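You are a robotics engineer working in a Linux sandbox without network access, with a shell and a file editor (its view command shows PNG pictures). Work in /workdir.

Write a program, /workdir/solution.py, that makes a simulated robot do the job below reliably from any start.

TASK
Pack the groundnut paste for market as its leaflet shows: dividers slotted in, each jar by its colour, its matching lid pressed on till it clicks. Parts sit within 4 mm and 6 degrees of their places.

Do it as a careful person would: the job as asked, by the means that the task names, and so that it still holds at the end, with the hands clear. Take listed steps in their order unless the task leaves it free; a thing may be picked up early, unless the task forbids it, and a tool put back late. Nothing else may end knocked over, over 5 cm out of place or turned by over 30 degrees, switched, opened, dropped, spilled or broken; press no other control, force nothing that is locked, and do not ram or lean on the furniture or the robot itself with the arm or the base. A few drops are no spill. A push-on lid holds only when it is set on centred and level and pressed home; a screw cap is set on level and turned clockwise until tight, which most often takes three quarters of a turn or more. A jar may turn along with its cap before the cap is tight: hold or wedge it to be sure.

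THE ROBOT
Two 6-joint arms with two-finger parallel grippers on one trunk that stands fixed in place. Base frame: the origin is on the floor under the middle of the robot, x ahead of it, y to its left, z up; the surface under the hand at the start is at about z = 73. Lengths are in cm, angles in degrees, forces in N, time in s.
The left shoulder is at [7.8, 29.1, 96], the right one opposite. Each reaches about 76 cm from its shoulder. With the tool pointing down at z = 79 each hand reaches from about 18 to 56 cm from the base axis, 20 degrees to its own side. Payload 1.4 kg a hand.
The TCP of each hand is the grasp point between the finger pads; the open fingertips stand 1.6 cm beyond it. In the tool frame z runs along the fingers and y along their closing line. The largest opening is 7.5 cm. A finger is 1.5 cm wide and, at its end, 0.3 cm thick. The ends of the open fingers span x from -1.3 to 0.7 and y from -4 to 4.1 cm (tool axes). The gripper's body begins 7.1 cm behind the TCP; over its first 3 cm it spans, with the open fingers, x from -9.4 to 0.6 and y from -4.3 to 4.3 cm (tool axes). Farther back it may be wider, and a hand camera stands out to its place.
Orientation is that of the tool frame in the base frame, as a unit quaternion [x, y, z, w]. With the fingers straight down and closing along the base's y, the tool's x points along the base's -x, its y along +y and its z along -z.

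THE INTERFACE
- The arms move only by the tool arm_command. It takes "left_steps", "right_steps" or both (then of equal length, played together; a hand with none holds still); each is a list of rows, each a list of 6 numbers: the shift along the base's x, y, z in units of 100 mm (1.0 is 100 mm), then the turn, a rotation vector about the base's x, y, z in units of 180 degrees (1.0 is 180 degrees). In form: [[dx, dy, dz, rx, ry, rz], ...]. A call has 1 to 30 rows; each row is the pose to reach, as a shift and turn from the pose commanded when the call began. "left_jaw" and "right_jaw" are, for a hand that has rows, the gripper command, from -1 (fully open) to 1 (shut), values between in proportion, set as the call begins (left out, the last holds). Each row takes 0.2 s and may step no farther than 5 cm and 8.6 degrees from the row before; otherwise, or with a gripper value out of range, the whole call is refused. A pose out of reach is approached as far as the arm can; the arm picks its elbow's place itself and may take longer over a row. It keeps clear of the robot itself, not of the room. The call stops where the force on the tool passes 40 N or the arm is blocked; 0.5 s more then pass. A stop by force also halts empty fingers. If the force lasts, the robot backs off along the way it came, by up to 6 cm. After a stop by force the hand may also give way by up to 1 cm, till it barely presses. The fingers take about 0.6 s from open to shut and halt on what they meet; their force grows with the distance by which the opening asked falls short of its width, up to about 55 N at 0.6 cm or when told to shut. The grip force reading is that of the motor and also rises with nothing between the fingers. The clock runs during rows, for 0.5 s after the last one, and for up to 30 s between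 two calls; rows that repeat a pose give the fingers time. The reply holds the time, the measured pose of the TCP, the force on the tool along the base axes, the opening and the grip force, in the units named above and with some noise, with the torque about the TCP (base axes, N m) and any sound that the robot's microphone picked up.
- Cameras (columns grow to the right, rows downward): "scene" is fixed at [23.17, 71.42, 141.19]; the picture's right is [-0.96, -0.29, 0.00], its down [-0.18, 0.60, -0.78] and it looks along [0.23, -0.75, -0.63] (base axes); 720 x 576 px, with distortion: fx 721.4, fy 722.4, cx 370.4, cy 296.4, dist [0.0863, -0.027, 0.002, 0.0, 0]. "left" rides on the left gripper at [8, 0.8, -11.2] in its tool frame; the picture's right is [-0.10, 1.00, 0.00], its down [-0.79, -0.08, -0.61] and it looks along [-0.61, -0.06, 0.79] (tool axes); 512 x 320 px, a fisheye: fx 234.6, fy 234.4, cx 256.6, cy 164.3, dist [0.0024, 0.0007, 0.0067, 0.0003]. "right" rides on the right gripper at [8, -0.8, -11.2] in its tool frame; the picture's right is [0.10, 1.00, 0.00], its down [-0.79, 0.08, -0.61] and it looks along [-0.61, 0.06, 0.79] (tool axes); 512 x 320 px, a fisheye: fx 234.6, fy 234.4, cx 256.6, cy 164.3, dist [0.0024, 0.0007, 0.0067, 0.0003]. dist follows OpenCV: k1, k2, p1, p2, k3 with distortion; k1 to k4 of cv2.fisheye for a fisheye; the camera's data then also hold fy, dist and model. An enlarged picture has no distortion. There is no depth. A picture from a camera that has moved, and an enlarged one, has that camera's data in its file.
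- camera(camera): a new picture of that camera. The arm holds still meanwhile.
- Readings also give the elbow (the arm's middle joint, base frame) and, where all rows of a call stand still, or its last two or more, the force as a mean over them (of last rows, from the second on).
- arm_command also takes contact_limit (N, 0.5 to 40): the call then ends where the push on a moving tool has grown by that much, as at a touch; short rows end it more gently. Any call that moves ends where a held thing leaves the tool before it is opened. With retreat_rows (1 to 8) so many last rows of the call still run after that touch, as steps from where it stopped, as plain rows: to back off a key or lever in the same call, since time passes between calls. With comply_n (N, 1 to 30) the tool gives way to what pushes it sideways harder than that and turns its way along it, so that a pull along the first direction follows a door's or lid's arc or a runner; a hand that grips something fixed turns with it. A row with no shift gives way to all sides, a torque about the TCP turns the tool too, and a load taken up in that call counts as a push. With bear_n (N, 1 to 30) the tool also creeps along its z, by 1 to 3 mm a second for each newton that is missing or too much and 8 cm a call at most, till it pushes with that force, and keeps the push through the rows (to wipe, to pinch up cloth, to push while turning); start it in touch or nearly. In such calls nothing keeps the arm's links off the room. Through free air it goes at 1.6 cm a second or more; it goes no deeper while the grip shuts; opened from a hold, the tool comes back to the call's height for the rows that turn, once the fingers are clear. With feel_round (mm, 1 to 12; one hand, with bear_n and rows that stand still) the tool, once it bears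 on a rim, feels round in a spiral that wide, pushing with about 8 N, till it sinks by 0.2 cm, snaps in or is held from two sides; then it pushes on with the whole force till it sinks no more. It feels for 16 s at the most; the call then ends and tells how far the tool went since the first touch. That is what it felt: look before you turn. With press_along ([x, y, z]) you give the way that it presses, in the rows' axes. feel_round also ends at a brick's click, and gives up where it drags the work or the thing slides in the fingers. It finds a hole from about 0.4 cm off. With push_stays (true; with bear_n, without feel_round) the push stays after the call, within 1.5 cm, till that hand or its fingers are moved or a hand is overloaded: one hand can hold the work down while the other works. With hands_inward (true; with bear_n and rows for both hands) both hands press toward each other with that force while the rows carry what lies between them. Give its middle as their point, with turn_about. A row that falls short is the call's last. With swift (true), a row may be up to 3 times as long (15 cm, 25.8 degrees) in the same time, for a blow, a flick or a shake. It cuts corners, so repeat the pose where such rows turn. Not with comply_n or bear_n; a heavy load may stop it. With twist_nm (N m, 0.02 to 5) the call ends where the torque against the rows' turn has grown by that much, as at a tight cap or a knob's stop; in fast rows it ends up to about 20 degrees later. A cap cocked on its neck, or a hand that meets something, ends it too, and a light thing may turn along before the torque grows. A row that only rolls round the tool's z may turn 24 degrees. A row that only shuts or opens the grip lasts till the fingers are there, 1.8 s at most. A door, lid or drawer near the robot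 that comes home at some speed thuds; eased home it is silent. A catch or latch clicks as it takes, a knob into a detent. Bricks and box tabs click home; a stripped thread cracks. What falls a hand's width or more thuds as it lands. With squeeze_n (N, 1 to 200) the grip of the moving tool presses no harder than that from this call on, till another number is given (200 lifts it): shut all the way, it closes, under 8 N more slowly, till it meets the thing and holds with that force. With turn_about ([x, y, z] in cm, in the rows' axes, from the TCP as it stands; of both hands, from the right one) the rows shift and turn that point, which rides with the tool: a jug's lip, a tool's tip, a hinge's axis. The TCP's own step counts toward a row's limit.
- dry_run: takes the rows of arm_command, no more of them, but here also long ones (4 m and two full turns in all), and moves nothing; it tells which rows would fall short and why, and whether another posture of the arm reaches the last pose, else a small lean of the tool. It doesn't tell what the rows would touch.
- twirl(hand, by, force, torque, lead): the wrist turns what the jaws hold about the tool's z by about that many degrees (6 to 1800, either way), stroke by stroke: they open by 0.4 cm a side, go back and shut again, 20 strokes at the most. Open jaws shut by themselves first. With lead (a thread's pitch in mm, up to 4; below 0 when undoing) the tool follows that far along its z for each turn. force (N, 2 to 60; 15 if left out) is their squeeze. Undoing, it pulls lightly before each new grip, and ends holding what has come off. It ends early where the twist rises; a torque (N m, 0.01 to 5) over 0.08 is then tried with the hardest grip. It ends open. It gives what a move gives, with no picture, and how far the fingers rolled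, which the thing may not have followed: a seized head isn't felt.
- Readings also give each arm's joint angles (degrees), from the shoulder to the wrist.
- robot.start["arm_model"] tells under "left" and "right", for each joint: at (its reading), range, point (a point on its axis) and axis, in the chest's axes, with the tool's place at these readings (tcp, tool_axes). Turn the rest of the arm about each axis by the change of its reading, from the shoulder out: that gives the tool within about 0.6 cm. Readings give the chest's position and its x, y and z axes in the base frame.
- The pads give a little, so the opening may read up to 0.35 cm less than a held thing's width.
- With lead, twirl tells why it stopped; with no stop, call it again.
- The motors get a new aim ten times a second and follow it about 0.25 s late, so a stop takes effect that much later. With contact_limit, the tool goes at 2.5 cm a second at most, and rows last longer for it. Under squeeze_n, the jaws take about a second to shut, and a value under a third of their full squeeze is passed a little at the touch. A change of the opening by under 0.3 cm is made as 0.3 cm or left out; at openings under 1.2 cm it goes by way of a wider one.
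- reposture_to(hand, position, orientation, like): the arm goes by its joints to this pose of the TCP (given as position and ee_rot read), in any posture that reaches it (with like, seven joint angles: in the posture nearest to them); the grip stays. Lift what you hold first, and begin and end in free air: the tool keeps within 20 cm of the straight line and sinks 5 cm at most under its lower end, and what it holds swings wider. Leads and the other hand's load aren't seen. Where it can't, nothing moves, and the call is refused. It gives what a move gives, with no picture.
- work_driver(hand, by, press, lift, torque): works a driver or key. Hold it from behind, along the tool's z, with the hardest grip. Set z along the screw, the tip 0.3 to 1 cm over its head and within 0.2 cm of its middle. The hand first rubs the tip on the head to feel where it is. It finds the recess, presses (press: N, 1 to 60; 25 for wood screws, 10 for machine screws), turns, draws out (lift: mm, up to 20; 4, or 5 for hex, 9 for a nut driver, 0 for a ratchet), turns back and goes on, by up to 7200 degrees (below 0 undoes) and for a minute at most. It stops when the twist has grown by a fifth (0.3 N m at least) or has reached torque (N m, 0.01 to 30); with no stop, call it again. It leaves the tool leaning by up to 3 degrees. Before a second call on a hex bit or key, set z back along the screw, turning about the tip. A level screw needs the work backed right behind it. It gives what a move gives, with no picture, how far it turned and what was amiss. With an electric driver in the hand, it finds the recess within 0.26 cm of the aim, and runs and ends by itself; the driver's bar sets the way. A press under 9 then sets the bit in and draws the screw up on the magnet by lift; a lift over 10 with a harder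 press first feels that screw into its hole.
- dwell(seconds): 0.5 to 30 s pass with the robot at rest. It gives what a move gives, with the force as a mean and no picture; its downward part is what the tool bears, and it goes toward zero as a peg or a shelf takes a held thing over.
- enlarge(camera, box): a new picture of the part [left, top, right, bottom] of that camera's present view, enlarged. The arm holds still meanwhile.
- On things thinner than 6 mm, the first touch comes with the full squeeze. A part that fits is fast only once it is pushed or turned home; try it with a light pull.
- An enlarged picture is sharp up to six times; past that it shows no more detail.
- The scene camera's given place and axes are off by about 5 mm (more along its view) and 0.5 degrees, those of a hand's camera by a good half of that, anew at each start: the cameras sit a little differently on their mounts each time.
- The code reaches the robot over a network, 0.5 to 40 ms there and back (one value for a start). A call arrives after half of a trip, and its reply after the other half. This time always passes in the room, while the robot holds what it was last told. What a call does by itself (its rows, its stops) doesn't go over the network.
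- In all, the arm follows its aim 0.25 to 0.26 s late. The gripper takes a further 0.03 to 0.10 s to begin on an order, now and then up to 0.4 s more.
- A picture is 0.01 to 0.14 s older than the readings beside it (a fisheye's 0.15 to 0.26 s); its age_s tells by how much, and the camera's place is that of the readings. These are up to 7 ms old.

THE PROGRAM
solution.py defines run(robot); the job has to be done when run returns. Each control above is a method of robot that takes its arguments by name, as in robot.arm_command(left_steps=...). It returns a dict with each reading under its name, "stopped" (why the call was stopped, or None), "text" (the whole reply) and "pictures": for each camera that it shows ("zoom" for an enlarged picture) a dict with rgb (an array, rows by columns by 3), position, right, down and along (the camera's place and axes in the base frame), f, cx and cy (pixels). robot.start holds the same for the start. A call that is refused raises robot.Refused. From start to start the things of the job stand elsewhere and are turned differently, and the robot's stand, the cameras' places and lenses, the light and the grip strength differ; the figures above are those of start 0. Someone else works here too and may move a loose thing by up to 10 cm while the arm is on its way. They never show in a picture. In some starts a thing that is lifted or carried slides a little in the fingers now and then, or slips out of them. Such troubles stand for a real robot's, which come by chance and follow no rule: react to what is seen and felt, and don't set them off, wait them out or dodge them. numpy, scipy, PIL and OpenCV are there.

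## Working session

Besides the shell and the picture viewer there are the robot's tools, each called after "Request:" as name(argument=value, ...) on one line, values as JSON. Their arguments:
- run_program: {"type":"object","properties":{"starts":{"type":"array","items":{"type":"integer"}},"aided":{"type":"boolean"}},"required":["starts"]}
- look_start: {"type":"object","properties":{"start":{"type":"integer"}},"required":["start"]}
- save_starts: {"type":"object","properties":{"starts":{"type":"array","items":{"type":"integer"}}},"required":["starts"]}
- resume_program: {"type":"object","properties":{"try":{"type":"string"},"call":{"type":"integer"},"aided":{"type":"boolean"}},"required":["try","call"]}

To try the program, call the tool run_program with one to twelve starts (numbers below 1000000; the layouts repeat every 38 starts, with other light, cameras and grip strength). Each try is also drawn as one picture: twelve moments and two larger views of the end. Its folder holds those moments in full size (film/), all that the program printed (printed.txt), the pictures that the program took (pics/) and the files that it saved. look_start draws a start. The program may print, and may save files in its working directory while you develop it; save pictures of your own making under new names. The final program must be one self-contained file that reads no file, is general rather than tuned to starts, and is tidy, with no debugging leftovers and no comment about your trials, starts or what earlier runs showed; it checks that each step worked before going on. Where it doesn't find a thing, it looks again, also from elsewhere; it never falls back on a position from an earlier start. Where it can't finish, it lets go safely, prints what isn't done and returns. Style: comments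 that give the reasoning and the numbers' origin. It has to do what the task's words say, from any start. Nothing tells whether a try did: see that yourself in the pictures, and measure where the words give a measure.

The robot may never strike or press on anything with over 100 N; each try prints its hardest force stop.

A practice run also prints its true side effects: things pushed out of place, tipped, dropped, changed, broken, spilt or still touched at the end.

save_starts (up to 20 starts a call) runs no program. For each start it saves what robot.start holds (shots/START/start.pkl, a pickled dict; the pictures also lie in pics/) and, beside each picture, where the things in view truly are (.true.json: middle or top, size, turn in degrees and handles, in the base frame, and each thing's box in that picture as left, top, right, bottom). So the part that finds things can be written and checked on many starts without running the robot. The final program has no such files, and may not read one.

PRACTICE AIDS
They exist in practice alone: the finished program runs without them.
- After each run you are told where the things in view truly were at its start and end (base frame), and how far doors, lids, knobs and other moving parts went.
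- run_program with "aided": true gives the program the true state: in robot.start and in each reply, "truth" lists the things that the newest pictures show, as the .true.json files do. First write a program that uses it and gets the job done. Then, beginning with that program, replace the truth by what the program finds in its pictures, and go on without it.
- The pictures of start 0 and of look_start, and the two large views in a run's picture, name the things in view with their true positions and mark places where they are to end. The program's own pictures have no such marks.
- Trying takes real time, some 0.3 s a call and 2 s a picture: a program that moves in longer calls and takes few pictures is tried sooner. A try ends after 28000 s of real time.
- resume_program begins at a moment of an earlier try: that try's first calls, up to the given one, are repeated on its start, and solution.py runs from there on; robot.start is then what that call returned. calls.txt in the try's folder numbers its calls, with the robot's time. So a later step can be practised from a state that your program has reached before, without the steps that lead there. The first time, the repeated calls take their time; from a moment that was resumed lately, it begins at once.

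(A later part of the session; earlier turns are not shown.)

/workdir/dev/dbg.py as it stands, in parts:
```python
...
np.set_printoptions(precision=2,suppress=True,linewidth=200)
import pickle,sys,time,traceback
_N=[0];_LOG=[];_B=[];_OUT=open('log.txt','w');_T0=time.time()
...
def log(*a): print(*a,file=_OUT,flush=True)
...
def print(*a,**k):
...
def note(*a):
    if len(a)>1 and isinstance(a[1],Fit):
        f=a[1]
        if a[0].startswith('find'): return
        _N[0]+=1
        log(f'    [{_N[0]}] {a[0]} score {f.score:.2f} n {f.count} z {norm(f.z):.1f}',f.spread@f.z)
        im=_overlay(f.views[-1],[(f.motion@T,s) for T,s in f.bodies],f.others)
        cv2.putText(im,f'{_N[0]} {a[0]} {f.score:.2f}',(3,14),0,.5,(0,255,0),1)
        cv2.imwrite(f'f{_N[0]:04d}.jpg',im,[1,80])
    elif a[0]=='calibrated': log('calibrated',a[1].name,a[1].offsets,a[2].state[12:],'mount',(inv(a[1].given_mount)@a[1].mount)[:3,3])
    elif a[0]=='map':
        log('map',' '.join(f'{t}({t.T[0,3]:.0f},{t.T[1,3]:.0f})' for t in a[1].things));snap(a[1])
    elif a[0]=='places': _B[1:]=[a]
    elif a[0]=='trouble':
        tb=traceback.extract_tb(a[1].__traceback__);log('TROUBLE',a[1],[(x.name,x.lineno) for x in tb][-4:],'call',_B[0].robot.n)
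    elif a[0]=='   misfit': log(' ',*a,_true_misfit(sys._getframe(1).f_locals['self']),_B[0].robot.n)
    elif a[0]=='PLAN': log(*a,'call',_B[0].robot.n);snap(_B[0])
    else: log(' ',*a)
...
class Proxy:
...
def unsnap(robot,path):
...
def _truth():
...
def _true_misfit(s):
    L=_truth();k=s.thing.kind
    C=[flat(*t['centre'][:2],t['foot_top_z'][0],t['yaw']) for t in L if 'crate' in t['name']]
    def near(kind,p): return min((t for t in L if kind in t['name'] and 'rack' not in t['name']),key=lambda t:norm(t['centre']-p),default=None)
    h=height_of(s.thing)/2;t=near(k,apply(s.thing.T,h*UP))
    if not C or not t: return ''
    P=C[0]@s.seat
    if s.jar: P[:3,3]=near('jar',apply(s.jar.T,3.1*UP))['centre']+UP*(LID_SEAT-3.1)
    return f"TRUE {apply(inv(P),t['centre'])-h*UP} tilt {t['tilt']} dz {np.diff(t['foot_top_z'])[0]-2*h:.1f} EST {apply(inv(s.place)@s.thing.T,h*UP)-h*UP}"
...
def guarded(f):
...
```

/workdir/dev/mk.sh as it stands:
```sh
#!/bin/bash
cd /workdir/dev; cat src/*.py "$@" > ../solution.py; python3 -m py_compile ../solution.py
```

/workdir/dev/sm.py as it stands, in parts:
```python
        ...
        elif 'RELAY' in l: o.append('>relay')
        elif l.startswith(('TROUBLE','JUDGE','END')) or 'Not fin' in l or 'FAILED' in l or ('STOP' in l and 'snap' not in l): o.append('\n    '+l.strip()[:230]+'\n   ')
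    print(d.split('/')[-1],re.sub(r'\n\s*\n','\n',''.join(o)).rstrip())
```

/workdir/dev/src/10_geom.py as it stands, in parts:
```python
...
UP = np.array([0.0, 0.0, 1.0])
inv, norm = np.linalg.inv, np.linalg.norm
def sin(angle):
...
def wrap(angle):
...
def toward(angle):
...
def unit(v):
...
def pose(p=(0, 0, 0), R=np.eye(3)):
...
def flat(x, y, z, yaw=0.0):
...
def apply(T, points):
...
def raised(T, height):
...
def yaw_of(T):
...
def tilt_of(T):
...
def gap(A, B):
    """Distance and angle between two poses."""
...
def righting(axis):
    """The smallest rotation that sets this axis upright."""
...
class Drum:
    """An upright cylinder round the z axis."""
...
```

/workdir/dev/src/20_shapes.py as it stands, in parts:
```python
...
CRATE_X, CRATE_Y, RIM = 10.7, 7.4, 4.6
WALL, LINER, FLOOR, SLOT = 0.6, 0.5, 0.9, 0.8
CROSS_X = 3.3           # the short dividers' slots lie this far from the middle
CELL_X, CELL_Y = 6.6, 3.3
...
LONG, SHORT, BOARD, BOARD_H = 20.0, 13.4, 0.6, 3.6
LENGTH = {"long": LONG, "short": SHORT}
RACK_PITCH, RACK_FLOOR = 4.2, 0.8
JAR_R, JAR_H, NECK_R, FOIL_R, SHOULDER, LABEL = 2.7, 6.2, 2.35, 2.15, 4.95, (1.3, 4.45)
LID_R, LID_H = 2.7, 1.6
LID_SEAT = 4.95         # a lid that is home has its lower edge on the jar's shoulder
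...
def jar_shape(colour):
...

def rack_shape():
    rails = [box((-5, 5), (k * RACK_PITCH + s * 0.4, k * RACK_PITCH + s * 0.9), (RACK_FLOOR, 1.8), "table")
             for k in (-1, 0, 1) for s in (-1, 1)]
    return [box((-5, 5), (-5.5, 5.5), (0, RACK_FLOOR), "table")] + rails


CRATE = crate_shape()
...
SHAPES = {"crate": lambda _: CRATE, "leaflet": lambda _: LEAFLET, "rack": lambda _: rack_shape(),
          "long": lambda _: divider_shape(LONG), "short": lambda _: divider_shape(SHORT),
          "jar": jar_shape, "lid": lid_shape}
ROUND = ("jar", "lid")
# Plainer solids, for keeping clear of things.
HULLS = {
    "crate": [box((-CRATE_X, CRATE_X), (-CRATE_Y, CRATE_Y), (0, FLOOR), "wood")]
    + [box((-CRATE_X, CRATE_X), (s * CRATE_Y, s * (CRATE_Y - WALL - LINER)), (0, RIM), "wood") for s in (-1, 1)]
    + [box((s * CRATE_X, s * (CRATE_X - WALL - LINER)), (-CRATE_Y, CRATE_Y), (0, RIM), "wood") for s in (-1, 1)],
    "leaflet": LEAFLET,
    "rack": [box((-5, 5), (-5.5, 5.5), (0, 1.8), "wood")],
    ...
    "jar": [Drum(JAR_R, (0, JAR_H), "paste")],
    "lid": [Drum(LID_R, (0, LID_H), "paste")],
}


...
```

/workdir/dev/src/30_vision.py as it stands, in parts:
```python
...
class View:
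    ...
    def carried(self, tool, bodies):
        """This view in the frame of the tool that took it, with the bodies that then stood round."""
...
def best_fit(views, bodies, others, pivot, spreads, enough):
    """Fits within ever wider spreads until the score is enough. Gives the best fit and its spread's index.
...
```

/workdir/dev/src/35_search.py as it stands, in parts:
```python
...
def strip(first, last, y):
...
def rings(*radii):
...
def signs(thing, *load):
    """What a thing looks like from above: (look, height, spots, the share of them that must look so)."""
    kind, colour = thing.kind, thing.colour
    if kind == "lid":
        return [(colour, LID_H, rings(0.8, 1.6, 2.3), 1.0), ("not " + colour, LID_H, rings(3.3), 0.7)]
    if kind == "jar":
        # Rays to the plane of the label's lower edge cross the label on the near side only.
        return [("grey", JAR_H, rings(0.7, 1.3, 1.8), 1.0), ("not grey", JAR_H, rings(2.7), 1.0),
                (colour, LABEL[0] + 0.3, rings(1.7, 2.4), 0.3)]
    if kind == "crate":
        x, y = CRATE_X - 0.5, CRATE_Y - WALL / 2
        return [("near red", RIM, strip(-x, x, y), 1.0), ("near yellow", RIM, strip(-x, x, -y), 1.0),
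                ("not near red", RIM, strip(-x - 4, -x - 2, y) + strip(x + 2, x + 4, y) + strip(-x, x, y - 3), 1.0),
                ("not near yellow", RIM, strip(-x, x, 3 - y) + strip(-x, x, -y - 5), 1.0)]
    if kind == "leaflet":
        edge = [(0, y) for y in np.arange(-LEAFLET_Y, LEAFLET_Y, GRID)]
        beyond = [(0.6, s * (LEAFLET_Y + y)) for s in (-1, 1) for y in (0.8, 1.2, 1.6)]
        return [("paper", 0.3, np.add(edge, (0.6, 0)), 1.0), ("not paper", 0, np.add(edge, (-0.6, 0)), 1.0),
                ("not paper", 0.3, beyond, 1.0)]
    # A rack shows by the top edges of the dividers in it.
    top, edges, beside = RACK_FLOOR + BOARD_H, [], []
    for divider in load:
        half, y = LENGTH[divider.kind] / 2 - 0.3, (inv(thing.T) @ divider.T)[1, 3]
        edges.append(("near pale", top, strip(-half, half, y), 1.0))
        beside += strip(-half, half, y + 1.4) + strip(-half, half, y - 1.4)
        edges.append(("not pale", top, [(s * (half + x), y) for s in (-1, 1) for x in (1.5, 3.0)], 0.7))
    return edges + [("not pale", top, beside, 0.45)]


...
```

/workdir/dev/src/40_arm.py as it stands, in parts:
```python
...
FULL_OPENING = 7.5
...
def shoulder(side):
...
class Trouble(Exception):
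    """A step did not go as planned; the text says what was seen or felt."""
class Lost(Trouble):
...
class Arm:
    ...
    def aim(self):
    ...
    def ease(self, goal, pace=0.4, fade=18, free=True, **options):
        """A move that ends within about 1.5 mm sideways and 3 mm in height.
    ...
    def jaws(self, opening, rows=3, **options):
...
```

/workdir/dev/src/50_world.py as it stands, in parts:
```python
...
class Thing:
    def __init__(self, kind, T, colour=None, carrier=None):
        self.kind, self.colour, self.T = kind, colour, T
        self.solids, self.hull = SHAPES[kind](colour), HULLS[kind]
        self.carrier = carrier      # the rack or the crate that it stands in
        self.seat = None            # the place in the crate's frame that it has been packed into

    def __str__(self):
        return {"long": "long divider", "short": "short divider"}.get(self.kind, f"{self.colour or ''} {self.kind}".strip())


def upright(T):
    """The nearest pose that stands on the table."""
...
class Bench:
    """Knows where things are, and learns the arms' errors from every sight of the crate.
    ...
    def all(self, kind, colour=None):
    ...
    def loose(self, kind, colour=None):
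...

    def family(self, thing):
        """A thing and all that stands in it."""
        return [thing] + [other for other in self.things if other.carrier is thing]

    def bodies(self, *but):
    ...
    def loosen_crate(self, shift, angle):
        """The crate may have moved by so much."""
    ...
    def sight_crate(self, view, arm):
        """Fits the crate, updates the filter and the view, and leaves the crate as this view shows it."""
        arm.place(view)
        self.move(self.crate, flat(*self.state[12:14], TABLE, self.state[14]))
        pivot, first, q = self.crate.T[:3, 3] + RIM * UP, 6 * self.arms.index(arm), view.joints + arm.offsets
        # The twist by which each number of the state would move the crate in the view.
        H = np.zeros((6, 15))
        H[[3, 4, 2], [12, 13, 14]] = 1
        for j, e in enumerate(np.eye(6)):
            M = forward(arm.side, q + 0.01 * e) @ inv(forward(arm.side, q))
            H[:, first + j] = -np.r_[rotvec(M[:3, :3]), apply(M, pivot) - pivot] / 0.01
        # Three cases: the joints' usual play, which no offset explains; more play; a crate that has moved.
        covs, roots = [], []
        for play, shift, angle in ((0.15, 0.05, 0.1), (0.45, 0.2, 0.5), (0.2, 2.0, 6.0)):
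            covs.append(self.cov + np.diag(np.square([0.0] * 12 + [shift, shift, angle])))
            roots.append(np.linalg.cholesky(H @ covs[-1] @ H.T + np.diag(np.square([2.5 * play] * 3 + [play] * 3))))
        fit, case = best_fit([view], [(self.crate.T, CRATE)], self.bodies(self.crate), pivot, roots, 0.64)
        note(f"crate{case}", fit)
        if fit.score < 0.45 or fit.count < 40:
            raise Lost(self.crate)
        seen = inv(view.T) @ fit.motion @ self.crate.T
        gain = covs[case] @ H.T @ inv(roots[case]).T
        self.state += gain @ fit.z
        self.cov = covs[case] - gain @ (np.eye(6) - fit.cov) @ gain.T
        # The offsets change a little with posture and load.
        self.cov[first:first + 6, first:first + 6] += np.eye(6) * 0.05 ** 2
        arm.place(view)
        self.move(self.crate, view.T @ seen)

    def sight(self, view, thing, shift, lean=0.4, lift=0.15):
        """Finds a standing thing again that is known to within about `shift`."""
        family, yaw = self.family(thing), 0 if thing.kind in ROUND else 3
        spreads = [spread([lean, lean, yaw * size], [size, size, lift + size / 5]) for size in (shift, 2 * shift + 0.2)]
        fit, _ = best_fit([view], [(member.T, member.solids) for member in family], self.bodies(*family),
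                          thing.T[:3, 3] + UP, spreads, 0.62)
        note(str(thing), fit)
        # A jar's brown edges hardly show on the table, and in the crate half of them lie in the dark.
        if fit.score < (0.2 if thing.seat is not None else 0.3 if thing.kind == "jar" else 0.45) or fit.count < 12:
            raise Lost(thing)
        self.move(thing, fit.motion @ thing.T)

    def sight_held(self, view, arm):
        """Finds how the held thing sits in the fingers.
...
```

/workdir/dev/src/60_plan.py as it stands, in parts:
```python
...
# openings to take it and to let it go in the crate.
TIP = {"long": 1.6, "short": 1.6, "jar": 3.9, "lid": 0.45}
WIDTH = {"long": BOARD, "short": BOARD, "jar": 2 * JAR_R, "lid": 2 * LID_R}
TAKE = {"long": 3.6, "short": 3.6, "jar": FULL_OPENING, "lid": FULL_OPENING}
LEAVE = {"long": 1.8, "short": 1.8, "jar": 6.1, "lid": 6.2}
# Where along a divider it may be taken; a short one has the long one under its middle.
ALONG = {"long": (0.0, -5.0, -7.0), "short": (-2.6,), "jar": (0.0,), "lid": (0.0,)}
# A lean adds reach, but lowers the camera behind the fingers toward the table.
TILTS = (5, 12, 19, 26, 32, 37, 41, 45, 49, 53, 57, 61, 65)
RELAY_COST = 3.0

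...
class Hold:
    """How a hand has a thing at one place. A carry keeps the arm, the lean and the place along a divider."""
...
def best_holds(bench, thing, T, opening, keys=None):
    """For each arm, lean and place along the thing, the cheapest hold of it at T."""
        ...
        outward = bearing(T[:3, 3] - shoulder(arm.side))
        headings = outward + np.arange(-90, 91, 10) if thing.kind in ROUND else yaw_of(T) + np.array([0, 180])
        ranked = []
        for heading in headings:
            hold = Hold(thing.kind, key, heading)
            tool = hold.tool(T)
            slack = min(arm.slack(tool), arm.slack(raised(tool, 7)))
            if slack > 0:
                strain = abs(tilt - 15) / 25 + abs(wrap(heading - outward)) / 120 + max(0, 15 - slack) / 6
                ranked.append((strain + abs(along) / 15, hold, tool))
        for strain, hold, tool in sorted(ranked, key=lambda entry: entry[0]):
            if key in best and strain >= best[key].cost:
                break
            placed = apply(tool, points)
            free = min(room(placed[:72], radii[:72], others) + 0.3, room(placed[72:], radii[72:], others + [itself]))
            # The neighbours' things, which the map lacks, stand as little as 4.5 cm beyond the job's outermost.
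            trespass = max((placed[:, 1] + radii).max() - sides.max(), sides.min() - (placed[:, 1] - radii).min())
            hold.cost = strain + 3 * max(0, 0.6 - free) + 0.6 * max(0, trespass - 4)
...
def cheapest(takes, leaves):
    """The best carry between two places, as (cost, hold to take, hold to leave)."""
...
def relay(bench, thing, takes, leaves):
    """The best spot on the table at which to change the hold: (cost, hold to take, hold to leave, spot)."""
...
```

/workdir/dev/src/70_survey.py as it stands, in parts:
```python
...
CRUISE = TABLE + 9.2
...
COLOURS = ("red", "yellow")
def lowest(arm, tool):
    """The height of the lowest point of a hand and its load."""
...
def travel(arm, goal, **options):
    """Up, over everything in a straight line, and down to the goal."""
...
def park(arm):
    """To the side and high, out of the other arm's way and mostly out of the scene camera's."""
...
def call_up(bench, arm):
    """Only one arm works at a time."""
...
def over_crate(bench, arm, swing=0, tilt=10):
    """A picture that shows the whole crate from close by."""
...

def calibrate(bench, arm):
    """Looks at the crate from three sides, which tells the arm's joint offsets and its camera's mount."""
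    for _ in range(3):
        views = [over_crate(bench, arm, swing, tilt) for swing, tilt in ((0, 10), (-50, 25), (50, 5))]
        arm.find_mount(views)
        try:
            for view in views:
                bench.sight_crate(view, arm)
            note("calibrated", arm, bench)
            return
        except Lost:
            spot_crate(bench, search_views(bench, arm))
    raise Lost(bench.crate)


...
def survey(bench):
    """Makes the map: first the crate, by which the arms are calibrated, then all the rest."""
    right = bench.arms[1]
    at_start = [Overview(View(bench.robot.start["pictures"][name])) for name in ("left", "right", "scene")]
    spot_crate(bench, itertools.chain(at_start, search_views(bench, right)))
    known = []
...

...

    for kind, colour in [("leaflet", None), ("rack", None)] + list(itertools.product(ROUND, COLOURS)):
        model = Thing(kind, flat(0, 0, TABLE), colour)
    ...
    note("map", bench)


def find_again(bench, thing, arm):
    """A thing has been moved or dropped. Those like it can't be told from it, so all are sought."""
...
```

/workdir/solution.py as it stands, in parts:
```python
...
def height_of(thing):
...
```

View /workdir/dev/v/a.png

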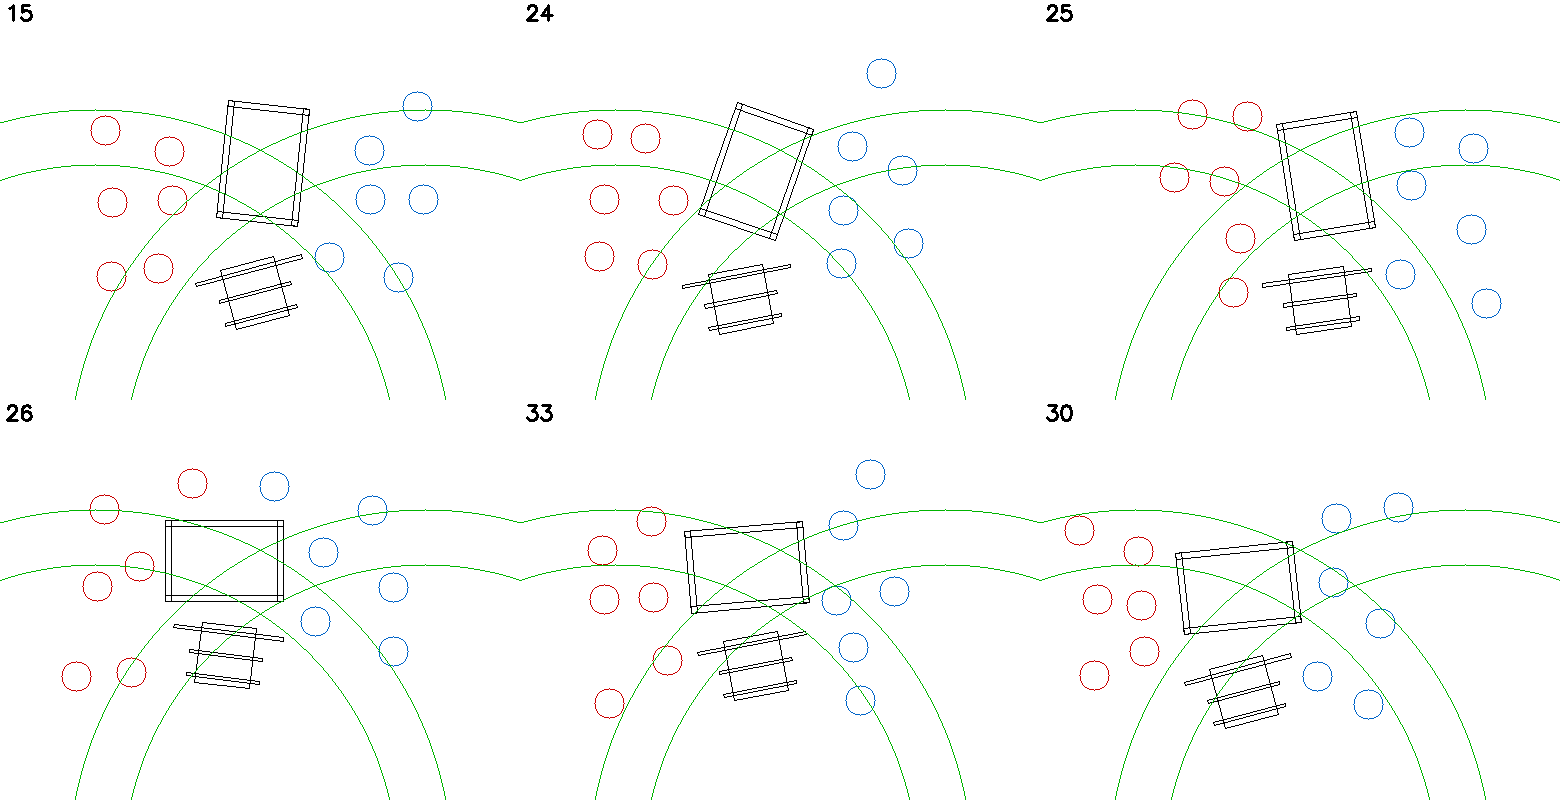

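```bash
cd /workdir/dev; cp -r src src_bak2; python3 - <<'E'
import re
def sub(f,a,b,n=1):
    p='src/'+f;s=open(p).read();assert s.count(a)>=1,(f,a);open(p,'w').write(s.replace(a,b) if n==0 else s.replace(a,b,n))
sub('20_shapes.py','2.35, 2.15, 4.95, (1.3, 4.45)','2.35, 2.17, 4.95, (1.3, 4.55)')
sub('20_shapes.py','''def rack_shape():''','''def capped_shape(colour):
    return jar_shape(colour)[:3] + [Drum(LID_R, (LID_SEAT, LID_SEAT + LID_H), colour, bevel=(0.05, 0.1))]


def rack_shape():''')
sub('20_shapes.py','''"jar": jar_shape, "lid": lid_shape}
ROUND = ("jar", "lid")''','''"jar": jar_shape, "lid": lid_shape, "capped": capped_shape}
ROUND = ("jar", "lid", "capped")''')
sub('20_shapes.py','''    "lid": [Drum(LID_R, (0, LID_H), "paste")],
''','''    "lid": [Drum(LID_R, (0, LID_H), "paste")],
    "capped": [Drum(JAR_R, (0, LID_SEAT + LID_H), "paste")],
''')
sub('35_search.py','''    if kind == "lid":
        return [(colour, LID_H, rings(0.8, 1.6, 2.3), 1.0), ("not " + colour, LID_H, rings(3.3), 0.7)]''',
'''    if kind in ("lid", "capped"):
        return [(colour, thing.height, rings(0.8, 1.6, 2.3), 1.0), ("not " + colour, thing.height, rings(3.3), 0.7)]''')
sub('50_world.py','''        self.solids, self.hull = SHAPES[kind](colour), HULLS[kind]
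''','''        self.solids, self.hull = SHAPES[kind](colour), HULLS[kind]
        self.height = max(solid.corners[:, 2].max() for solid in self.hull)
''')
sub('50_world.py','''        return {"long": "long divider", "short": "short divider"}.get(self.kind, f"{self.colour or ''} {self.kind}".strip())''',
'''        names = {"long": "long divider", "short": "short divider", "capped": "jar with its lid"}
        return f"{self.colour or ''} {names.get(self.kind, self.kind)}".strip()''')
sub('50_world.py','''        fit, case = best_fit([view], [(self.crate.T, CRATE)], self.bodies(self.crate), pivot, roots, 0.64)
        note(f"crate{case}", fit)
        if fit.score < 0.45 or fit.count < 40:''','''        # Jars hide most of the walls from a low camera, but not the dividers, which sit to within 1 mm.
        frame = [self.crate] + [thing for thing in self.packed() if thing.kind not in ROUND]
        fit, case = best_fit([view], [(thing.T, thing.solids) for thing in frame], self.bodies(*frame), pivot, roots, 0.62)
        note(f"crate{case}", fit)
        if fit.score < 0.43 or fit.count < 25:''')
sub('50_world.py','''    def family(self, thing):''','''    def packed(self):
        return [thing for thing in self.things if thing.seat is not None and thing.carrier]

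    def family(self, thing):''')
sub('50_world.py','''    def sight(self, view, thing, shift, lean=0.4, lift=0.15):''','''    def sight(self, views, thing, shift, lean=0.4, lift=0.15):''')
sub('50_world.py','''best_fit([view], [(member.T''','''best_fit(views, [(member.T''')
sub('60_plan.py','''TIP = {"long": 1.6, "short": 1.6, "jar": 3.9, "lid": 0.45}
WIDTH = {"long": BOARD, "short": BOARD, "jar": 2 * JAR_R, "lid": 2 * LID_R}
TAKE = {"long": 3.6, "short": 3.6, "jar": FULL_OPENING, "lid": FULL_OPENING}
LEAVE = {"long": 1.8, "short": 1.8, "jar": 6.1, "lid": 6.2}''','''TIP = {"long": 1.6, "short": 1.6, "jar": 3.9, "lid": 0.45, "capped": LID_SEAT + 0.45}
WIDTH = {"long": BOARD, "short": BOARD, "jar": 2 * JAR_R, "lid": 2 * LID_R, "capped": 2 * LID_R}
TAKE = {"long": 3.6, "short": 3.6, "jar": FULL_OPENING, "lid": FULL_OPENING, "capped": 6.6}
LEAVE = {"long": 1.8, "short": 1.8, "jar": 6.1, "lid": 6.2, "capped": 6.2}''')
sub('60_plan.py','''"jar": (0.0,), "lid": (0.0,)}''','''"jar": (0.0,), "lid": (0.0,), "capped": (0.0,)}''')
sub('60_plan.py','RELAY_COST = 3.0','RELAY_COST = 2.2')
sub('60_plan.py','''                strain = abs(tilt - 15) / 25 + abs(wrap(heading - outward)) / 120 + max(0, 15 - slack) / 6
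''','''                # From a lean of 28 degrees on, the camera looks too flat to judge distance well.
                strain = (abs(tilt - 15) / 25 + max(0, tilt - 28) / 10 + abs(wrap(heading - outward)) / 120
                          + max(0, 15 - slack) / 6)
''')
sub('70_survey.py','list(itertools.product(ROUND, COLOURS))','list(itertools.product(("jar", "lid"), COLOURS))')
sub('70_survey.py','''def calibrate(bench, arm):''','''def inspect(bench):
    """Measures how each packed thing stands in the crate, by two views from above."""
    arm = min(bench.arms, key=lambda arm: norm(bench.crate.T[:3, 3] - shoulder(arm.side)))
    views, seen = [], []
    for swing in (-40, 40):
        views.append(over_crate(bench, arm, swing, 0))
        bench.sight_crate(views[-1], arm)
        seen.append(bench.crate.T)
    views = [view.carried(T @ inv(bench.crate.T), []) for view, T in zip(views, seen)]
    for thing in bench.packed():
        if thing.kind in ROUND:
            bench.sight(views, thing, 0.2, lean=0.3, lift=0.05)
    note("inspect", bench)


def calibrate(bench, arm):''')
E
cat > src/80_skills.py <<'E'


# ---------------------------------------------------------------------------
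# Taking and setting down
# ---------------------------------------------------------------------------

# Boards get the full squeeze in any case; 35 N holds a jar and does not dent a lid.
SQUEEZE = {"long": 200, "short": 200, "jar": 35, "lid": 35, "capped": 35}
TOP = RIM - FLOOR       # the crate's rim over its floor
NOTCH = 1.6             # a short divider whose notch misses the long one's stands this high
NECK = JAR_H - LID_SEAT  # a lid that misses the jar's neck lies this high


class Jammed(Trouble):
    """The held thing must not be lifted, as the crate would come along."""


def holds(arm, kind):
    """Whether the fingers are shut on such a thing; the pads give by up to 0.35 cm."""
    return abs(arm.opening - WIDTH[kind] + 0.1) < 0.35


def grip(bench, thing, hold):
    """Brings the fingers round a standing thing, looking again at each stage, and shuts them."""
    arm, over = hold.arm, thing.height - TIP[thing.kind]

    def look(target, shift):
        view = arm.look()
        # What stands in the crate has been measured from above, which a flat view could only spoil.
        if thing.carrier is bench.crate:
            bench.sight_crate(view, arm)
        else:
            bench.sight([view], target, shift)
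        return view

    call_up(bench, arm)
    travel(arm, raised(hold.tool(thing.T), over + 4), opening=TAKE[thing.kind])
    view = look(thing.carrier or thing, 1.0)
    # The map is a centimetre or two off, too much to thread the fingers between things.
    for other in bench.things:
        if other is not thing and other.kind in ROUND and not other.carrier and gap(other.T, thing.T)[0] < 14:
            with contextlib.suppress(Lost):
                bench.sight([view], other, 0.8)
    hold = best_holds(bench, thing, thing.T, TAKE[thing.kind], [hold.key]).get(hold.key)
    if not hold:
        raise Trouble(f"the {thing} needs another hold")
    if gap(arm.aim, raised(hold.tool(thing.T), over + 4))[1] > 15:
        travel(arm, raised(hold.tool(thing.T), over + 4))
    arm.ease(raised(hold.tool(thing.T), over + 0.9), pace=0.8, fade=12)
    look(thing, 0.3)
    for _ in range(3):
        arm.ease(hold.tool(thing.T), free=False)
        look(thing, 0.2)
        miss = hold.tool(thing.T)[:3, 3] - arm.tool[:3, 3]
        note("take miss", miss)
        if norm(miss[:2]) < 0.35 and abs(miss[2]) < 0.35:
            break
        arm.unsure += 0.5
        arm.ease(raised(hold.tool(thing.T), 1.2), fade=12)
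    else:
        arm.ease(hold.tool(thing.T), free=False)
    arm.jaws(0, rows=7, squeeze_n=SQUEEZE[thing.kind])
    note("grip", arm.opening)
    if not holds(arm, thing.kind):
        raise Trouble(f"the fingers closed to {arm.opening} cm on the {thing}")
    # The pads centre the thing between them and set it square to themselves.
    found = inv(arm.tool) @ thing.T
    up = unit(found[:3, 2] * [1, 0, 1])
    across = np.array([0.0, 1.0 if found[1, 1] > 0 else -1.0, 0.0])
    arm.held, arm.grip, arm.hold = thing, pose(found[:3, 3] * [1, 0, 1], np.c_[np.cross(across, up), across, up]), hold
    thing.carrier, arm.views = None, []
    arm.unsure += 1


def take(bench, thing, hold):
    arm, slotted = hold.arm, thing.carrier is bench.crate and thing.kind not in ROUND
    grip(bench, thing, hold)
    if slotted:
        draw_out(Setting(bench, arm.hold, inv(bench.crate.T) @ raised(upright(thing.T), FLOOR)))
    else:
        arm.ease(raised(arm.tool, 2.2), fade=8)
    bench.sight_held(arm.look(), arm)


def let_go(arm, opening):
    """Opens the fingers and draws them up clear of the thing."""
    thing = arm.held
    arm.jaws(opening)
    arm.held = None
    arm.ease(raised(arm.tool, thing.height - TIP[thing.kind] + 1.2), pace=0.6, fade=4, free=False)


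def tool_for(hold, T):
    """The tool's pose that puts the held thing at T, however it has come to sit in the fingers."""
    held = hold.arm.grip
    turned = T[:3, :3].T @ hold.tool(T)[:3, :3] @ held[:3, :3]
    if hold.kind in ROUND:
        return T @ pose(R=righting(turned[:, 2]) @ turned) @ inv(held)
    return T @ flat(0, 0, 0, 0 if turned[0, 0] > 0 else 180) @ inv(held)


def misfit(thing, T):
    """Where the two ends of a thing's foot lie from their places, in the frame of its place T."""
    ends = np.outer([-0.5, 0.5], [LENGTH.get(thing.kind, 0), 0, 0])
    found = apply(inv(T) @ thing.T, ends)
    return found[np.argsort(found[:, 0])] - ends


def set_down(bench, hold, spot):
    """Stands the held thing on the table."""
    arm, thing = hold.arm, hold.arm.held
    travel(arm, tool_for(hold, raised(spot, 2.5)))
    bench.sight_held(arm.look(), arm)
    arm.ease(tool_for(hold, raised(spot, 1.0)), fade=12)
    # The table's height is known to about 4 mm, and the soft arm only leans on it.
    arm.ease(tool_for(hold, raised(spot, -0.5)), pace=0.15, fade=6, free=False)
    thing.T = upright(arm.tool @ arm.grip)
    let_go(arm, TAKE[thing.kind])


class Setting:
    """Steers the held thing to its seat in the crate, or onto the jar under that seat."""

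    def __init__(self, bench, hold, seat, jar=None):
        self.bench, self.hold, self.seat, self.jar = bench, hold, seat, jar
        self.arm, self.thing = hold.arm, hold.arm.held

    @property
    def place(self):
        if self.jar:
            return pose(apply(self.jar.T, LID_SEAT * UP), self.bench.crate.T[:3, :3])
        return self.bench.crate.T @ self.seat

    @property
    def misfit(self):
        return misfit(self.thing, self.place)

    @property
    def height(self):
        return self.misfit[:, 2].mean()

    def depths(self):
        """Aims for one try after another; the camera judges least well along its line of sight."""
        ahead = toward(self.hold.heading - yaw_of(self.place))[:2]
        return [depth * ahead for depth in (0, -0.2, 0.2, 0, -0.35, 0.35)]

    def tool(self, height, aside=(0, 0)):
        return tool_for(self.hold, self.place @ pose((*aside, height)))

    def look(self, pushed=False):
        arm = self.arm
        if pushed:
            self.bench.loosen_crate(0.15, 0.5)
        view = arm.look()
        if not holds(arm, self.thing.kind):
            raise Lost(self.thing)
        self.bench.sight_crate(view, arm)
        # In the crate, other edges pass for the held thing's; only a lid stays in plain sight.
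        if pushed and self.thing.kind != "lid":
            arm.views = []
        else:
            self.bench.sight_held(view, arm)
        if self.jar and not pushed:
            with contextlib.suppress(Lost):
                self.bench.sight([view], self.jar, 0.1, lean=0, lift=0)
        note("   misfit", self.misfit.ravel(), round(tilt_of(inv(self.place) @ self.thing.T), 1))

    def arrive(self, height):
        """The first careful move shows how the arm sags here, so it must end 2 cm clear of everything."""
        travel(self.arm, self.tool(max(height + 1.5, CRUISE - self.place[2, 3])))
        self.look()
        self.arm.unsure += 1
        self.lower(height, pace=0.8, fade=14)

    def hover(self, height, aside=(0, 0), within=0.3):
        for _ in range(4):
            self.lower(height, aside, fade=14)
            if abs(self.misfit[:, :2] - aside).max() < within:
                return

    def lower(self, height, aside=(0, 0), free=True, **options):
        self.arm.ease(self.tool(height, aside), free=free, **options)
        self.look(pushed=not free)

    def bear(self, steps, swing=1.0):
        """Rows through (height, sideways shift, downward force)."""
        self.arm.bear([(self.tool(height, aside), force) for height, aside, force in steps], self.arm.grip[:3, 3], swing)

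    def enter(self, mouth, aside):
        """Comes down on an opening at this height; aiming 1 cm too low makes a push of about 2.5 N."""
        self.hover(mouth + 0.9, aside)
        self.bear([(height, aside, 0) for height in np.r_[np.linspace(mouth + 0.7, mouth - 1, 20), [mouth - 1] * 4]])
        self.look(pushed=True)
        return self.height < mouth - 0.5

    def stir(self, mouth, radius):
        """Feels round for an opening that has been missed."""
        heights = np.linspace(max(self.height, mouth), mouth - 1.2, 8).tolist() + [mouth - 1.2] * 20
        self.bear([(height, radius * sin(180 * i / 27) * toward(40 * i)[:2], 0) for i, height in enumerate(heights)])
        self.look(pushed=True)
        return self.height < mouth - 0.5

    def finish(self):
        """Lets go, and looks whether the thing has stayed in its seat."""
        thing, crate = self.thing, self.bench.crate
        thing.carrier, thing.seat = crate, self.seat
        let_go(self.arm, LEAVE[thing.kind])
        view = self.arm.look()
        self.bench.sight_crate(view, self.arm)
        with contextlib.suppress(Lost):
            self.bench.sight([view], thing, 0.2, lean=0.5)
        ends = misfit(thing, crate.T @ self.seat)
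        note("DONE", thing, ends.ravel(), self.arm.reply["clock"])
        if thing.kind not in ROUND:
            if ends[:, 2].max() > 0.35:
                thing.seat = None
                raise Trouble(f"the {thing} stands {ends[:, 2].max():.1f} cm too high")
            thing.T = crate.T @ self.seat


def draw_out(setting):
    """Lifts a divider off or out of its slots. A jammed one would lift the crate, so it has to follow freely."""
    for height in np.arange(setting.height, TOP + 0.3, 1.2) + 1.2:
        setting.arm.ease(setting.tool(height), pace=0.2, fade=4, free=False)
        if setting.arm.aim[2, 3] - setting.arm.tool[2, 3] > 0.9:
            setting.arm.ease(setting.tool(height - 2), pace=0.2, fade=4, free=False)
            raise Jammed(f"the {setting.thing} is jammed")


def slot_in(setting):
    """A divider has 1 mm of play, about as much as the arm's scatter, so it may take some tries.

    Sliding it about on the rim would only drag the light crate along: after a miss it is
    lifted, and aimed a little away from where it landed and from the end that stood higher.
    Halfway down, a short one's notch has to meet the long one's.
    """
    setting.arrive(TOP + 2.5)
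    aside = np.zeros(2)
    for attempt in range(20):
        if not setting.enter(TOP, aside):
            ends = setting.misfit
            aside = 0.6 * aside - 0.25 * ends[:, :2].mean(0) + (np.clip(0.25 * (ends[0, 2] - ends[1, 2]), -0.07, 0.07), 0)
        elif setting.thing.kind == "long" or any(setting.stir(NOTCH, radius) for radius in (0, 0.3, 0.5)):
            break
        draw_out(setting)
        # After some misses it is looked at afresh, in case it has slid in the fingers.
        if attempt % 4 == 3:
            setting.arrive(TOP + 2.5)
    else:
        raise Trouble(f"the {setting.thing} does not enter its slots")
    for force in (0.5, 4.0):
        heights = np.r_[np.linspace(setting.height, -0.1, 12), [-0.1] * 6]
        setting.bear([(height, (0, 0), push) for height, push in zip(heights, np.linspace(0, force, 18))])
        setting.look(pushed=True)
        if setting.height < 0.35:
            break
    setting.bear([(0, (0, 0), push) for push in np.linspace(force, 0.3, 4)])
    setting.finish()


def stand_in(setting):
    """A jar has 3 mm of play each way in its cell."""
    setting.arrive(7.0)
    if not any(setting.enter(TOP, aside) for aside in setting.depths()):
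        raise Trouble(f"the {setting.thing} does not enter its cell")
    # Where it has got in, it is free to go on straight down.
    aside = np.clip(setting.misfit[0, :2] / 2, -0.15, 0.15)
    for force in (0, 2):
        setting.bear([(height, aside, force) for height in np.r_[np.linspace(setting.height, -0.3, 20), [-0.3] * 4]])
        setting.look(pushed=True)
        if setting.height < 0.35:
            break
    if setting.height > 0.8:
        raise Trouble(f"the {setting.thing} sticks {setting.height:.1f} cm over its place")
    setting.finish()


def centre(setting):
    """Lifts the held jar a little and stands it down again, until it stands in the middle of its cell."""
    aside = np.zeros(2)
    setting.look(pushed=True)
    for attempt in range(4):
        if norm(setting.misfit[0, :2]) < 0.15:
            break
        if attempt:
            aside = np.clip(aside - 0.5 * setting.misfit[0, :2], -0.25, 0.25)
        setting.arm.ease(setting.tool(0.9, aside), fade=8, free=False)
        setting.lower(-0.2, aside, fade=12, free=False)
    setting.finish()


def press_home(setting):
    """Presses ever harder until the lid snaps. Each press rises and falls within one call, or it would count as blocked."""
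    arm, snaps = setting.arm, setting.arm.snaps
    for force in (20, 27, 33, 39):
        setting.bear([(0.1, (0, 0), force * share) for share in np.interp(range(28), (0, 11, 16, 26), (0, 1, 1, 0))], swing=0.6)
        note("press", force, arm.reply[arm.name + "_wrist_force"])
        if arm.snaps > snaps:
            return
    raise Trouble(f"the {setting.thing} does not snap under {force} N")


def cap(setting):
    """Sets the lid on and presses it home; from then on jar and lid are one thing."""
    bench, arm, jar, snaps = setting.bench, setting.arm, setting.jar, setting.arm.snaps
    setting.arrive(NECK + 3.0)
    if not any(setting.enter(NECK, aside) or setting.stir(NECK, 0.6) for aside in setting.depths()):
        raise Trouble(f"the {setting.thing} does not go on its jar")
    try:
        if arm.snaps == snaps:
            press_home(setting)
    finally:
        if arm.snaps > snaps:
            capped = Thing("capped", jar.T, jar.colour)
            capped.seat = jar.seat
            bench.things = [thing for thing in bench.things if thing not in (jar, arm.held)] + [capped]
            arm.held, arm.grip = capped, arm.grip @ pose(-LID_SEAT * UP)
            arm.hold = Hold("capped", setting.hold.key, setting.hold.heading)
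    centre(Setting(bench, arm.hold, jar.seat))
E
cat > src/90_job.py <<'E'


# ---------------------------------------------------------------------------
# The job
# ---------------------------------------------------------------------------

# The leaflet's steps: what goes in, and its seats in the crate's frame.
STEPS = [("long", None, [flat(0, 0, FLOOR)]), ("short", None, [flat(x, 0, FLOOR, 90) for x in (-CROSS_X, CROSS_X)])] + [
    (kind, colour, [flat(x, y, z) for x in (-CELL_X, 0, CELL_X)])
    for kind, z in (("jar", FLOOR), ("lid", FLOOR + LID_SEAT)) for colour, y in (("red", CELL_Y), ("yellow", -CELL_Y))]
# The task allows 4 mm, and the view from above is good to about 1 mm.
WELL_CENTRED = 0.27


def easiest(holds):
    return min(holds.values(), key=lambda hold: hold.cost)


def choose(bench, things, seats):
    """Pairs things with seats so that all carries are easy, and gives the one to begin with: (thing, hold, seat)."""
    kind = things[0].kind
    leaves = [best_holds(bench, things[0], bench.crate.T @ seat, LEAVE[kind]) for seat in seats]
    takes = {thing: best_holds(bench, thing, thing.T, TAKE[kind]) for thing in things}
    # The near ones may be what is in the way of the far ones.
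    things = [thing for thing in things if takes[thing]]
    if not things:
        raise Trouble(f"a {next(iter(takes))} is out of reach")
    if not all(leaves):
        raise Trouble(f"the place of a {things[0]} is out of reach")
    costs = np.array([[cheapest(takes[thing], holds)[0] for holds in leaves] for thing in things])
    detours = np.add.outer([easiest(takes[thing]).cost for thing in things], [easiest(holds).cost for holds in leaves])
    detours += RELAY_COST if kind in ROUND else 100
    pairs = zip(*linear_sum_assignment(np.minimum(costs, detours)))
    # The far seats come first, as the hand would otherwise have to reach over full ones.
    i, j = max(pairs, key=lambda pair: (bench.crate.T @ seats[pair[1]])[0, 3] + easiest(leaves[pair[1]]).cost)
    thing = things[i]
    hold = cheapest(takes[thing], leaves[j])[1]
    if kind in ROUND and costs[i, j] > detours[i, j]:
        hold = relay(bench, thing, takes[thing], leaves[j])[1] or hold
    if not hold:
        raise Trouble(f"no hold of the {thing} reaches its place")
    note("PLAN", thing, thing.T[:2, 3], seats[j][:2, 3], hold.arm.name, hold.tilt, hold.along, round(hold.heading), costs[i, j].round(1))
    return thing, hold, seats[j]


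def deliver(bench, arm, seats):
    """Brings the held thing to one of these seats, or to the table if another hold would do much better."""
    thing, key = arm.held, arm.hold.key
    leaves = [best_holds(bench, thing, bench.crate.T @ seat, LEAVE[thing.kind]) for seat in seats]
    seat, holds = min(zip(seats, leaves), key=lambda pair: pair[1][key].cost if key in pair[1] else np.inf)
    if thing.kind in ROUND and (key not in holds or holds[key].cost > easiest(holds).cost + RELAY_COST):
        _, _, hold, spot = relay(bench, thing, {key: arm.hold}, holds)
        if hold:
            note("RELAY", spot[:2, 3])
            thing.seat = None
            return set_down(bench, hold, spot)
    if key not in holds:
        raise Trouble(f"the place of the {thing} is out of reach")
    if thing.kind == "lid":
        return cap(Setting(bench, holds[key], seat, min(bench.all("jar"), key=lambda jar: gap(jar.seat, seat)[0])))
    return (stand_in if thing.kind in ROUND else slot_in)(Setting(bench, holds[key], seat))


def open_seats(bench, kind, seats):
    taken = [thing.seat for thing in bench.packed() if thing.kind == kind]
    taken += [thing.seat @ pose(LID_SEAT * UP) for thing in bench.all("capped") if kind == "lid"]
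    return [seat for seat in seats if all(gap(seat, other)[0] > 1 for other in taken)]


def straighten(bench):
    """Checks the jars from above, and sets right those that are amiss. Tells whether all were right."""
    inspect(bench)
    amiss = []
    for thing in bench.packed():
        off = misfit(thing, bench.crate.T @ thing.seat)[0]
        if thing.kind == "jar" and (off[2] > 0.5 or norm(off[:2]) > 0.9):
            thing.seat = None
            raise Trouble(f"a {thing} is not down in its cell")
        if thing.kind == "capped" and norm(off[:2]) > WELL_CENTRED:
            amiss.append(thing)
    for thing in amiss:
        holds = best_holds(bench, thing, thing.T, TAKE[thing.kind])
        if not holds:
            raise Trouble(f"the {thing} is out of reach")
        hold = easiest(holds)
        note("PLAN", "fix", thing.T[:2, 3], thing.seat[:2, 3], hold.arm.name, hold.tilt, hold.along, round(hold.heading), hold.cost)
        grip(bench, thing, hold)
        centre(Setting(bench, hold.arm.hold, thing.seat))
    return not amiss


def advance(bench, kind, colour, seats):
    """Does the next thing that a step needs. Tells whether the step is done and checked."""
    arm, seats = next((arm for arm in bench.arms if arm.held), None), open_seats(bench, kind, seats)
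    if arm:
        deliver(bench, arm, [arm.held.seat] if arm.held.kind == "capped" else seats)
    elif seats:
        thing, hold, seat = choose(bench, bench.loose(kind, colour), seats)
        take(bench, thing, hold)
        deliver(bench, hold.arm, [seat])
    else:
        # Each divider was checked as it was let go.
        return kind not in ROUND or straighten(bench)
    return False


def recover(bench, trouble):
    """Gets the hands clear again, and brings the map up to date."""
    lost = getattr(trouble, "thing", None)
    for arm in bench.arms:
        if arm.held and not holds(arm, arm.held.kind):
            lost, arm.held = arm.held, None
        if arm.held and isinstance(trouble, Jammed):
            arm.held.carrier = bench.crate
            let_go(arm, LEAVE[arm.held.kind])
        if lowest(arm, arm.tool) < CRUISE:
            if not arm.held:
                arm.jaws(min(FULL_OPENING, arm.opening + 1.2))
            arm.ease(raised(arm.tool, CRUISE - lowest(arm, arm.tool)), pace=0.6, fade=4, free=False)
    bench.loosen_crate(0.5, 2.0)
    if lost and lost.seat is None:
        find_again(bench, lost, min(bench.arms, key=lambda arm: (not arm.held, norm(lost.T[:3, 3] - shoulder(arm.side)))))


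def pack(bench, kind, colour, seats):
    """One step of the leaflet. Each trouble is reported, and the step goes on from what is then seen."""
    troubles = 0
    for _ in range(8 * len(seats) + 4):
        try:
            if advance(bench, kind, colour, seats):
                return
        except Trouble as trouble:
            print(f"Trouble: {trouble}.")
            note("trouble", trouble)
            troubles += 1
            if troubles > 5:
                break
            recover(bench, trouble)
    raise Trouble(f"the step of the {Thing(kind, None, colour)}s")


def run(robot):
    bench = Bench(robot)
    try:
        survey(bench)
        for step in STEPS:
            pack(bench, *step)
        print("The crate is packed.")
    except (Trouble, robot.Refused) as trouble:
        print(f"Not finished: {trouble}.")
    for arm in bench.arms:
        park(arm)
E
python3 - <<'E'
s=open('/workdir/dev/dbg.py').read()
s=s.replace("h=height_of(s.thing)/2;t=near(k,apply(s.thing.T,h*UP))","h=(3.1 if k=='capped' else s.thing.height/2);t=near('jar' if k=='capped' else k,apply(s.thing.T,h*UP))")
s=s.replace("    elif a[0]=='places'","""    elif a[0]=='inspect':
        b=a[1];L=_truth();C=[flat(*t['centre'][:2],t['foot_top_z'][0],t['yaw']) for t in L if 'crate' in t['name']];o=''
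        for t in b.packed():
            if t.kind in ROUND:
                o+=f" {t.kind[0]}{(misfit(t,b.crate.T@t.seat)[0]*10).round().astype(int)}"
                if C: o+=str(min((apply(inv(C[0]@t.seat),q['centre'])[:2]*10 for q in L if 'paste jar' in q['name']),key=norm).round().astype(int))
        log('INSPECT',re.sub(r'\\[ ','[',re.sub(' +',' ',o)))
    elif a[0]=='places'""")
s=s.replace("import pickle,sys,time,traceback","import pickle,sys,time,traceback,re")
open('/workdir/dev/dbg.py','w').write(s)
s=open('/workdir/dev/sm.py').read()
s=s.replace("('TROUBLE','JUDGE','END')","('TROUBLE','JUDGE','END')+(('INSPECT',) if len(sys.argv)>2 else ())").replace("l.strip()[:230]","re.sub(r'; the comm.*one','',re.sub(r\"[\\[\\]()',]\",'',l.strip()) if 'INSP' not in l else l)[:170]")
open('/workdir/dev/sm.py','w').write(s)
E
grep -n "height_of\|sight(view" src/*.py dbg.py; ./mk.sh dbg.py; grep PLAN ../runs/027_start1/log.txt | tail -2;  grep PLAN ../runs/027_start5/log.txt | tail -1; grep -c . ../runs/027_start1/calls.txt; tail -2 ../runs/027_start1/calls.txt | cut -c1-200
```

```text
src/70_survey.py:125:            bench.sight(views, thing, 0.2, lean=0.3, lift=0.05)
PLAN yellow lid [ 32.11 -34.82] [ 6.6 -3.3] right 12 0.0 -10 0.5 call 558
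PLAN yellow lid [ 68.39 -40.63] [-6.6 -3.3] right 49 0.0 -50 3.9 call 599
PLAN red lid [61.73 -5.31] [6.6 3.3] right 37 0.0 54 2.3 call 374
680
679 1334.0 s camera
680 1337.4 s arm_command
```

```bash
cd /workdir/dev; cat > res.sh <<'E'
#!/bin/bash
# res.sh run_start call [nsteps]: build a solution that resumes from a snapshot
cat > /workdir/dev/x_res.py <<F
def _r(robot):
    b=unsnap(robot,'/workdir/runs/$1/s$2.pkl')
    for l in [t for t in b.all('lid') if t.seat is not None]:
        j=min(b.all('jar'),key=lambda j:gap(j.seat,l.seat)[0]);c=Thing('capped',j.T,j.colour,b.crate);c.seat=j.seat
        b.things=[t for t in b.things if t not in(l,j)]+[c]
    for t in b.packed():
        if t.kind not in ROUND: t.T=b.crate.T@t.seat
    try:
        for st in [st for st in STEPS if open_seats(b,st[0],st[2]) and b.loose(st[0],st[1])][:${3:-9}]: pack(b,*st)
    except Trouble as t: print('Not finished',t)
    for a in b.arms: park(a)
run=guarded(_r)
F
/workdir/dev/mk.sh dbg.py x_res.py
E
chmod +x res.sh; ./res.sh 027_start1 599
```

```text
(no output)
```

Request:
resume_program(try="027_start1", call=599, aided=true)

```text
start 1: the program ran to its end; ended at 1536 s after 193 calls; force stops 0; side effects: none; picture: runs/028_start1/film.png
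truly, at the start (base frame, cm): market crate middle [51.5, -8.5, 75.3], turned -90.0 degrees; long divider middle [38.1, -6.8, 75.6], turned -104.0 degrees; short divider middle [29.9, -4.8, 75.6], turned -104.0 degrees; short divider middle [34.0, -5.8, 75.6], turned -104.0 degrees; smooth paste jar middle [56.3, 7.3, 76.1], turned -15.0 degrees; smooth paste jar middle [47.0, 16.6, 76.1], turned -83.0 degrees; smooth paste jar middle [36.6, 7.9, 76.1], turned 12.0 degrees; crunchy paste jar middle [65.2, 14.3, 76.1], turned -107.0 degrees; crunchy paste jar middle [46.9, 9.1, 76.1], turned 95.0 degrees; crunchy paste jar middle [38.3, 17.9, 76.1], turned -64.0 degrees; jar lid middle [68.7, -39.6, 73.8], turned 142.0 degrees; jar lid middle [48.1, -24.1, 73.8], turned 166.0 degrees; jar lid middle [32.3, -34.4, 73.8], turned 100.0 degrees; jar lid middle [60.2, -25.8, 73.8], turned 70.0 degrees; jar lid middle [56.2, -36.2, 73.8], turned 14.0 degrees; jar lid middle [36.0, -22.2, 73.8], turned 1.0 degrees
truly, at the end (base frame, cm): market crate middle [45.0, -8.3, 75.3], turned -89.0 degrees; long divider middle [45.0, -8.3, 75.6], turned -89.0 degrees; short divider middle [45.1, -11.6, 75.6], turned -179.0 degrees; short divider middle [44.9, -5.1, 75.6], turned -179.0 degrees; smooth paste jar middle [41.9, -15.0, 76.9], turned -33.0 degrees; smooth paste jar middle [41.7, -8.3, 76.9], turned -123.0 degrees; smooth paste jar middle [41.6, -1.9, 76.9], turned 0.0 degrees; crunchy paste jar middle [48.1, -1.5, 76.9], turned -145.0 degrees; crunchy paste jar middle [48.5, -14.9, 76.9], turned 96.0 degrees; crunchy paste jar middle [48.1, -8.3, 76.9], turned -143.0 degrees; jar lid middle [41.6, -1.9, 79.6], turned -171.0 degrees; jar lid middle [41.7, -8.3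, 79.6], turned 180.0 degrees; jar lid middle [41.9, -15.0, 79.6], turned 103.0 degrees; jar lid middle [48.1, -1.5, 79.6], turned 54.0 degrees; jar lid middle [48.5, -14.9, 79.6], turned 11.0 degrees; jar lid middle [48.1, -8.3, 79.6], turned 3.0 degrees
```

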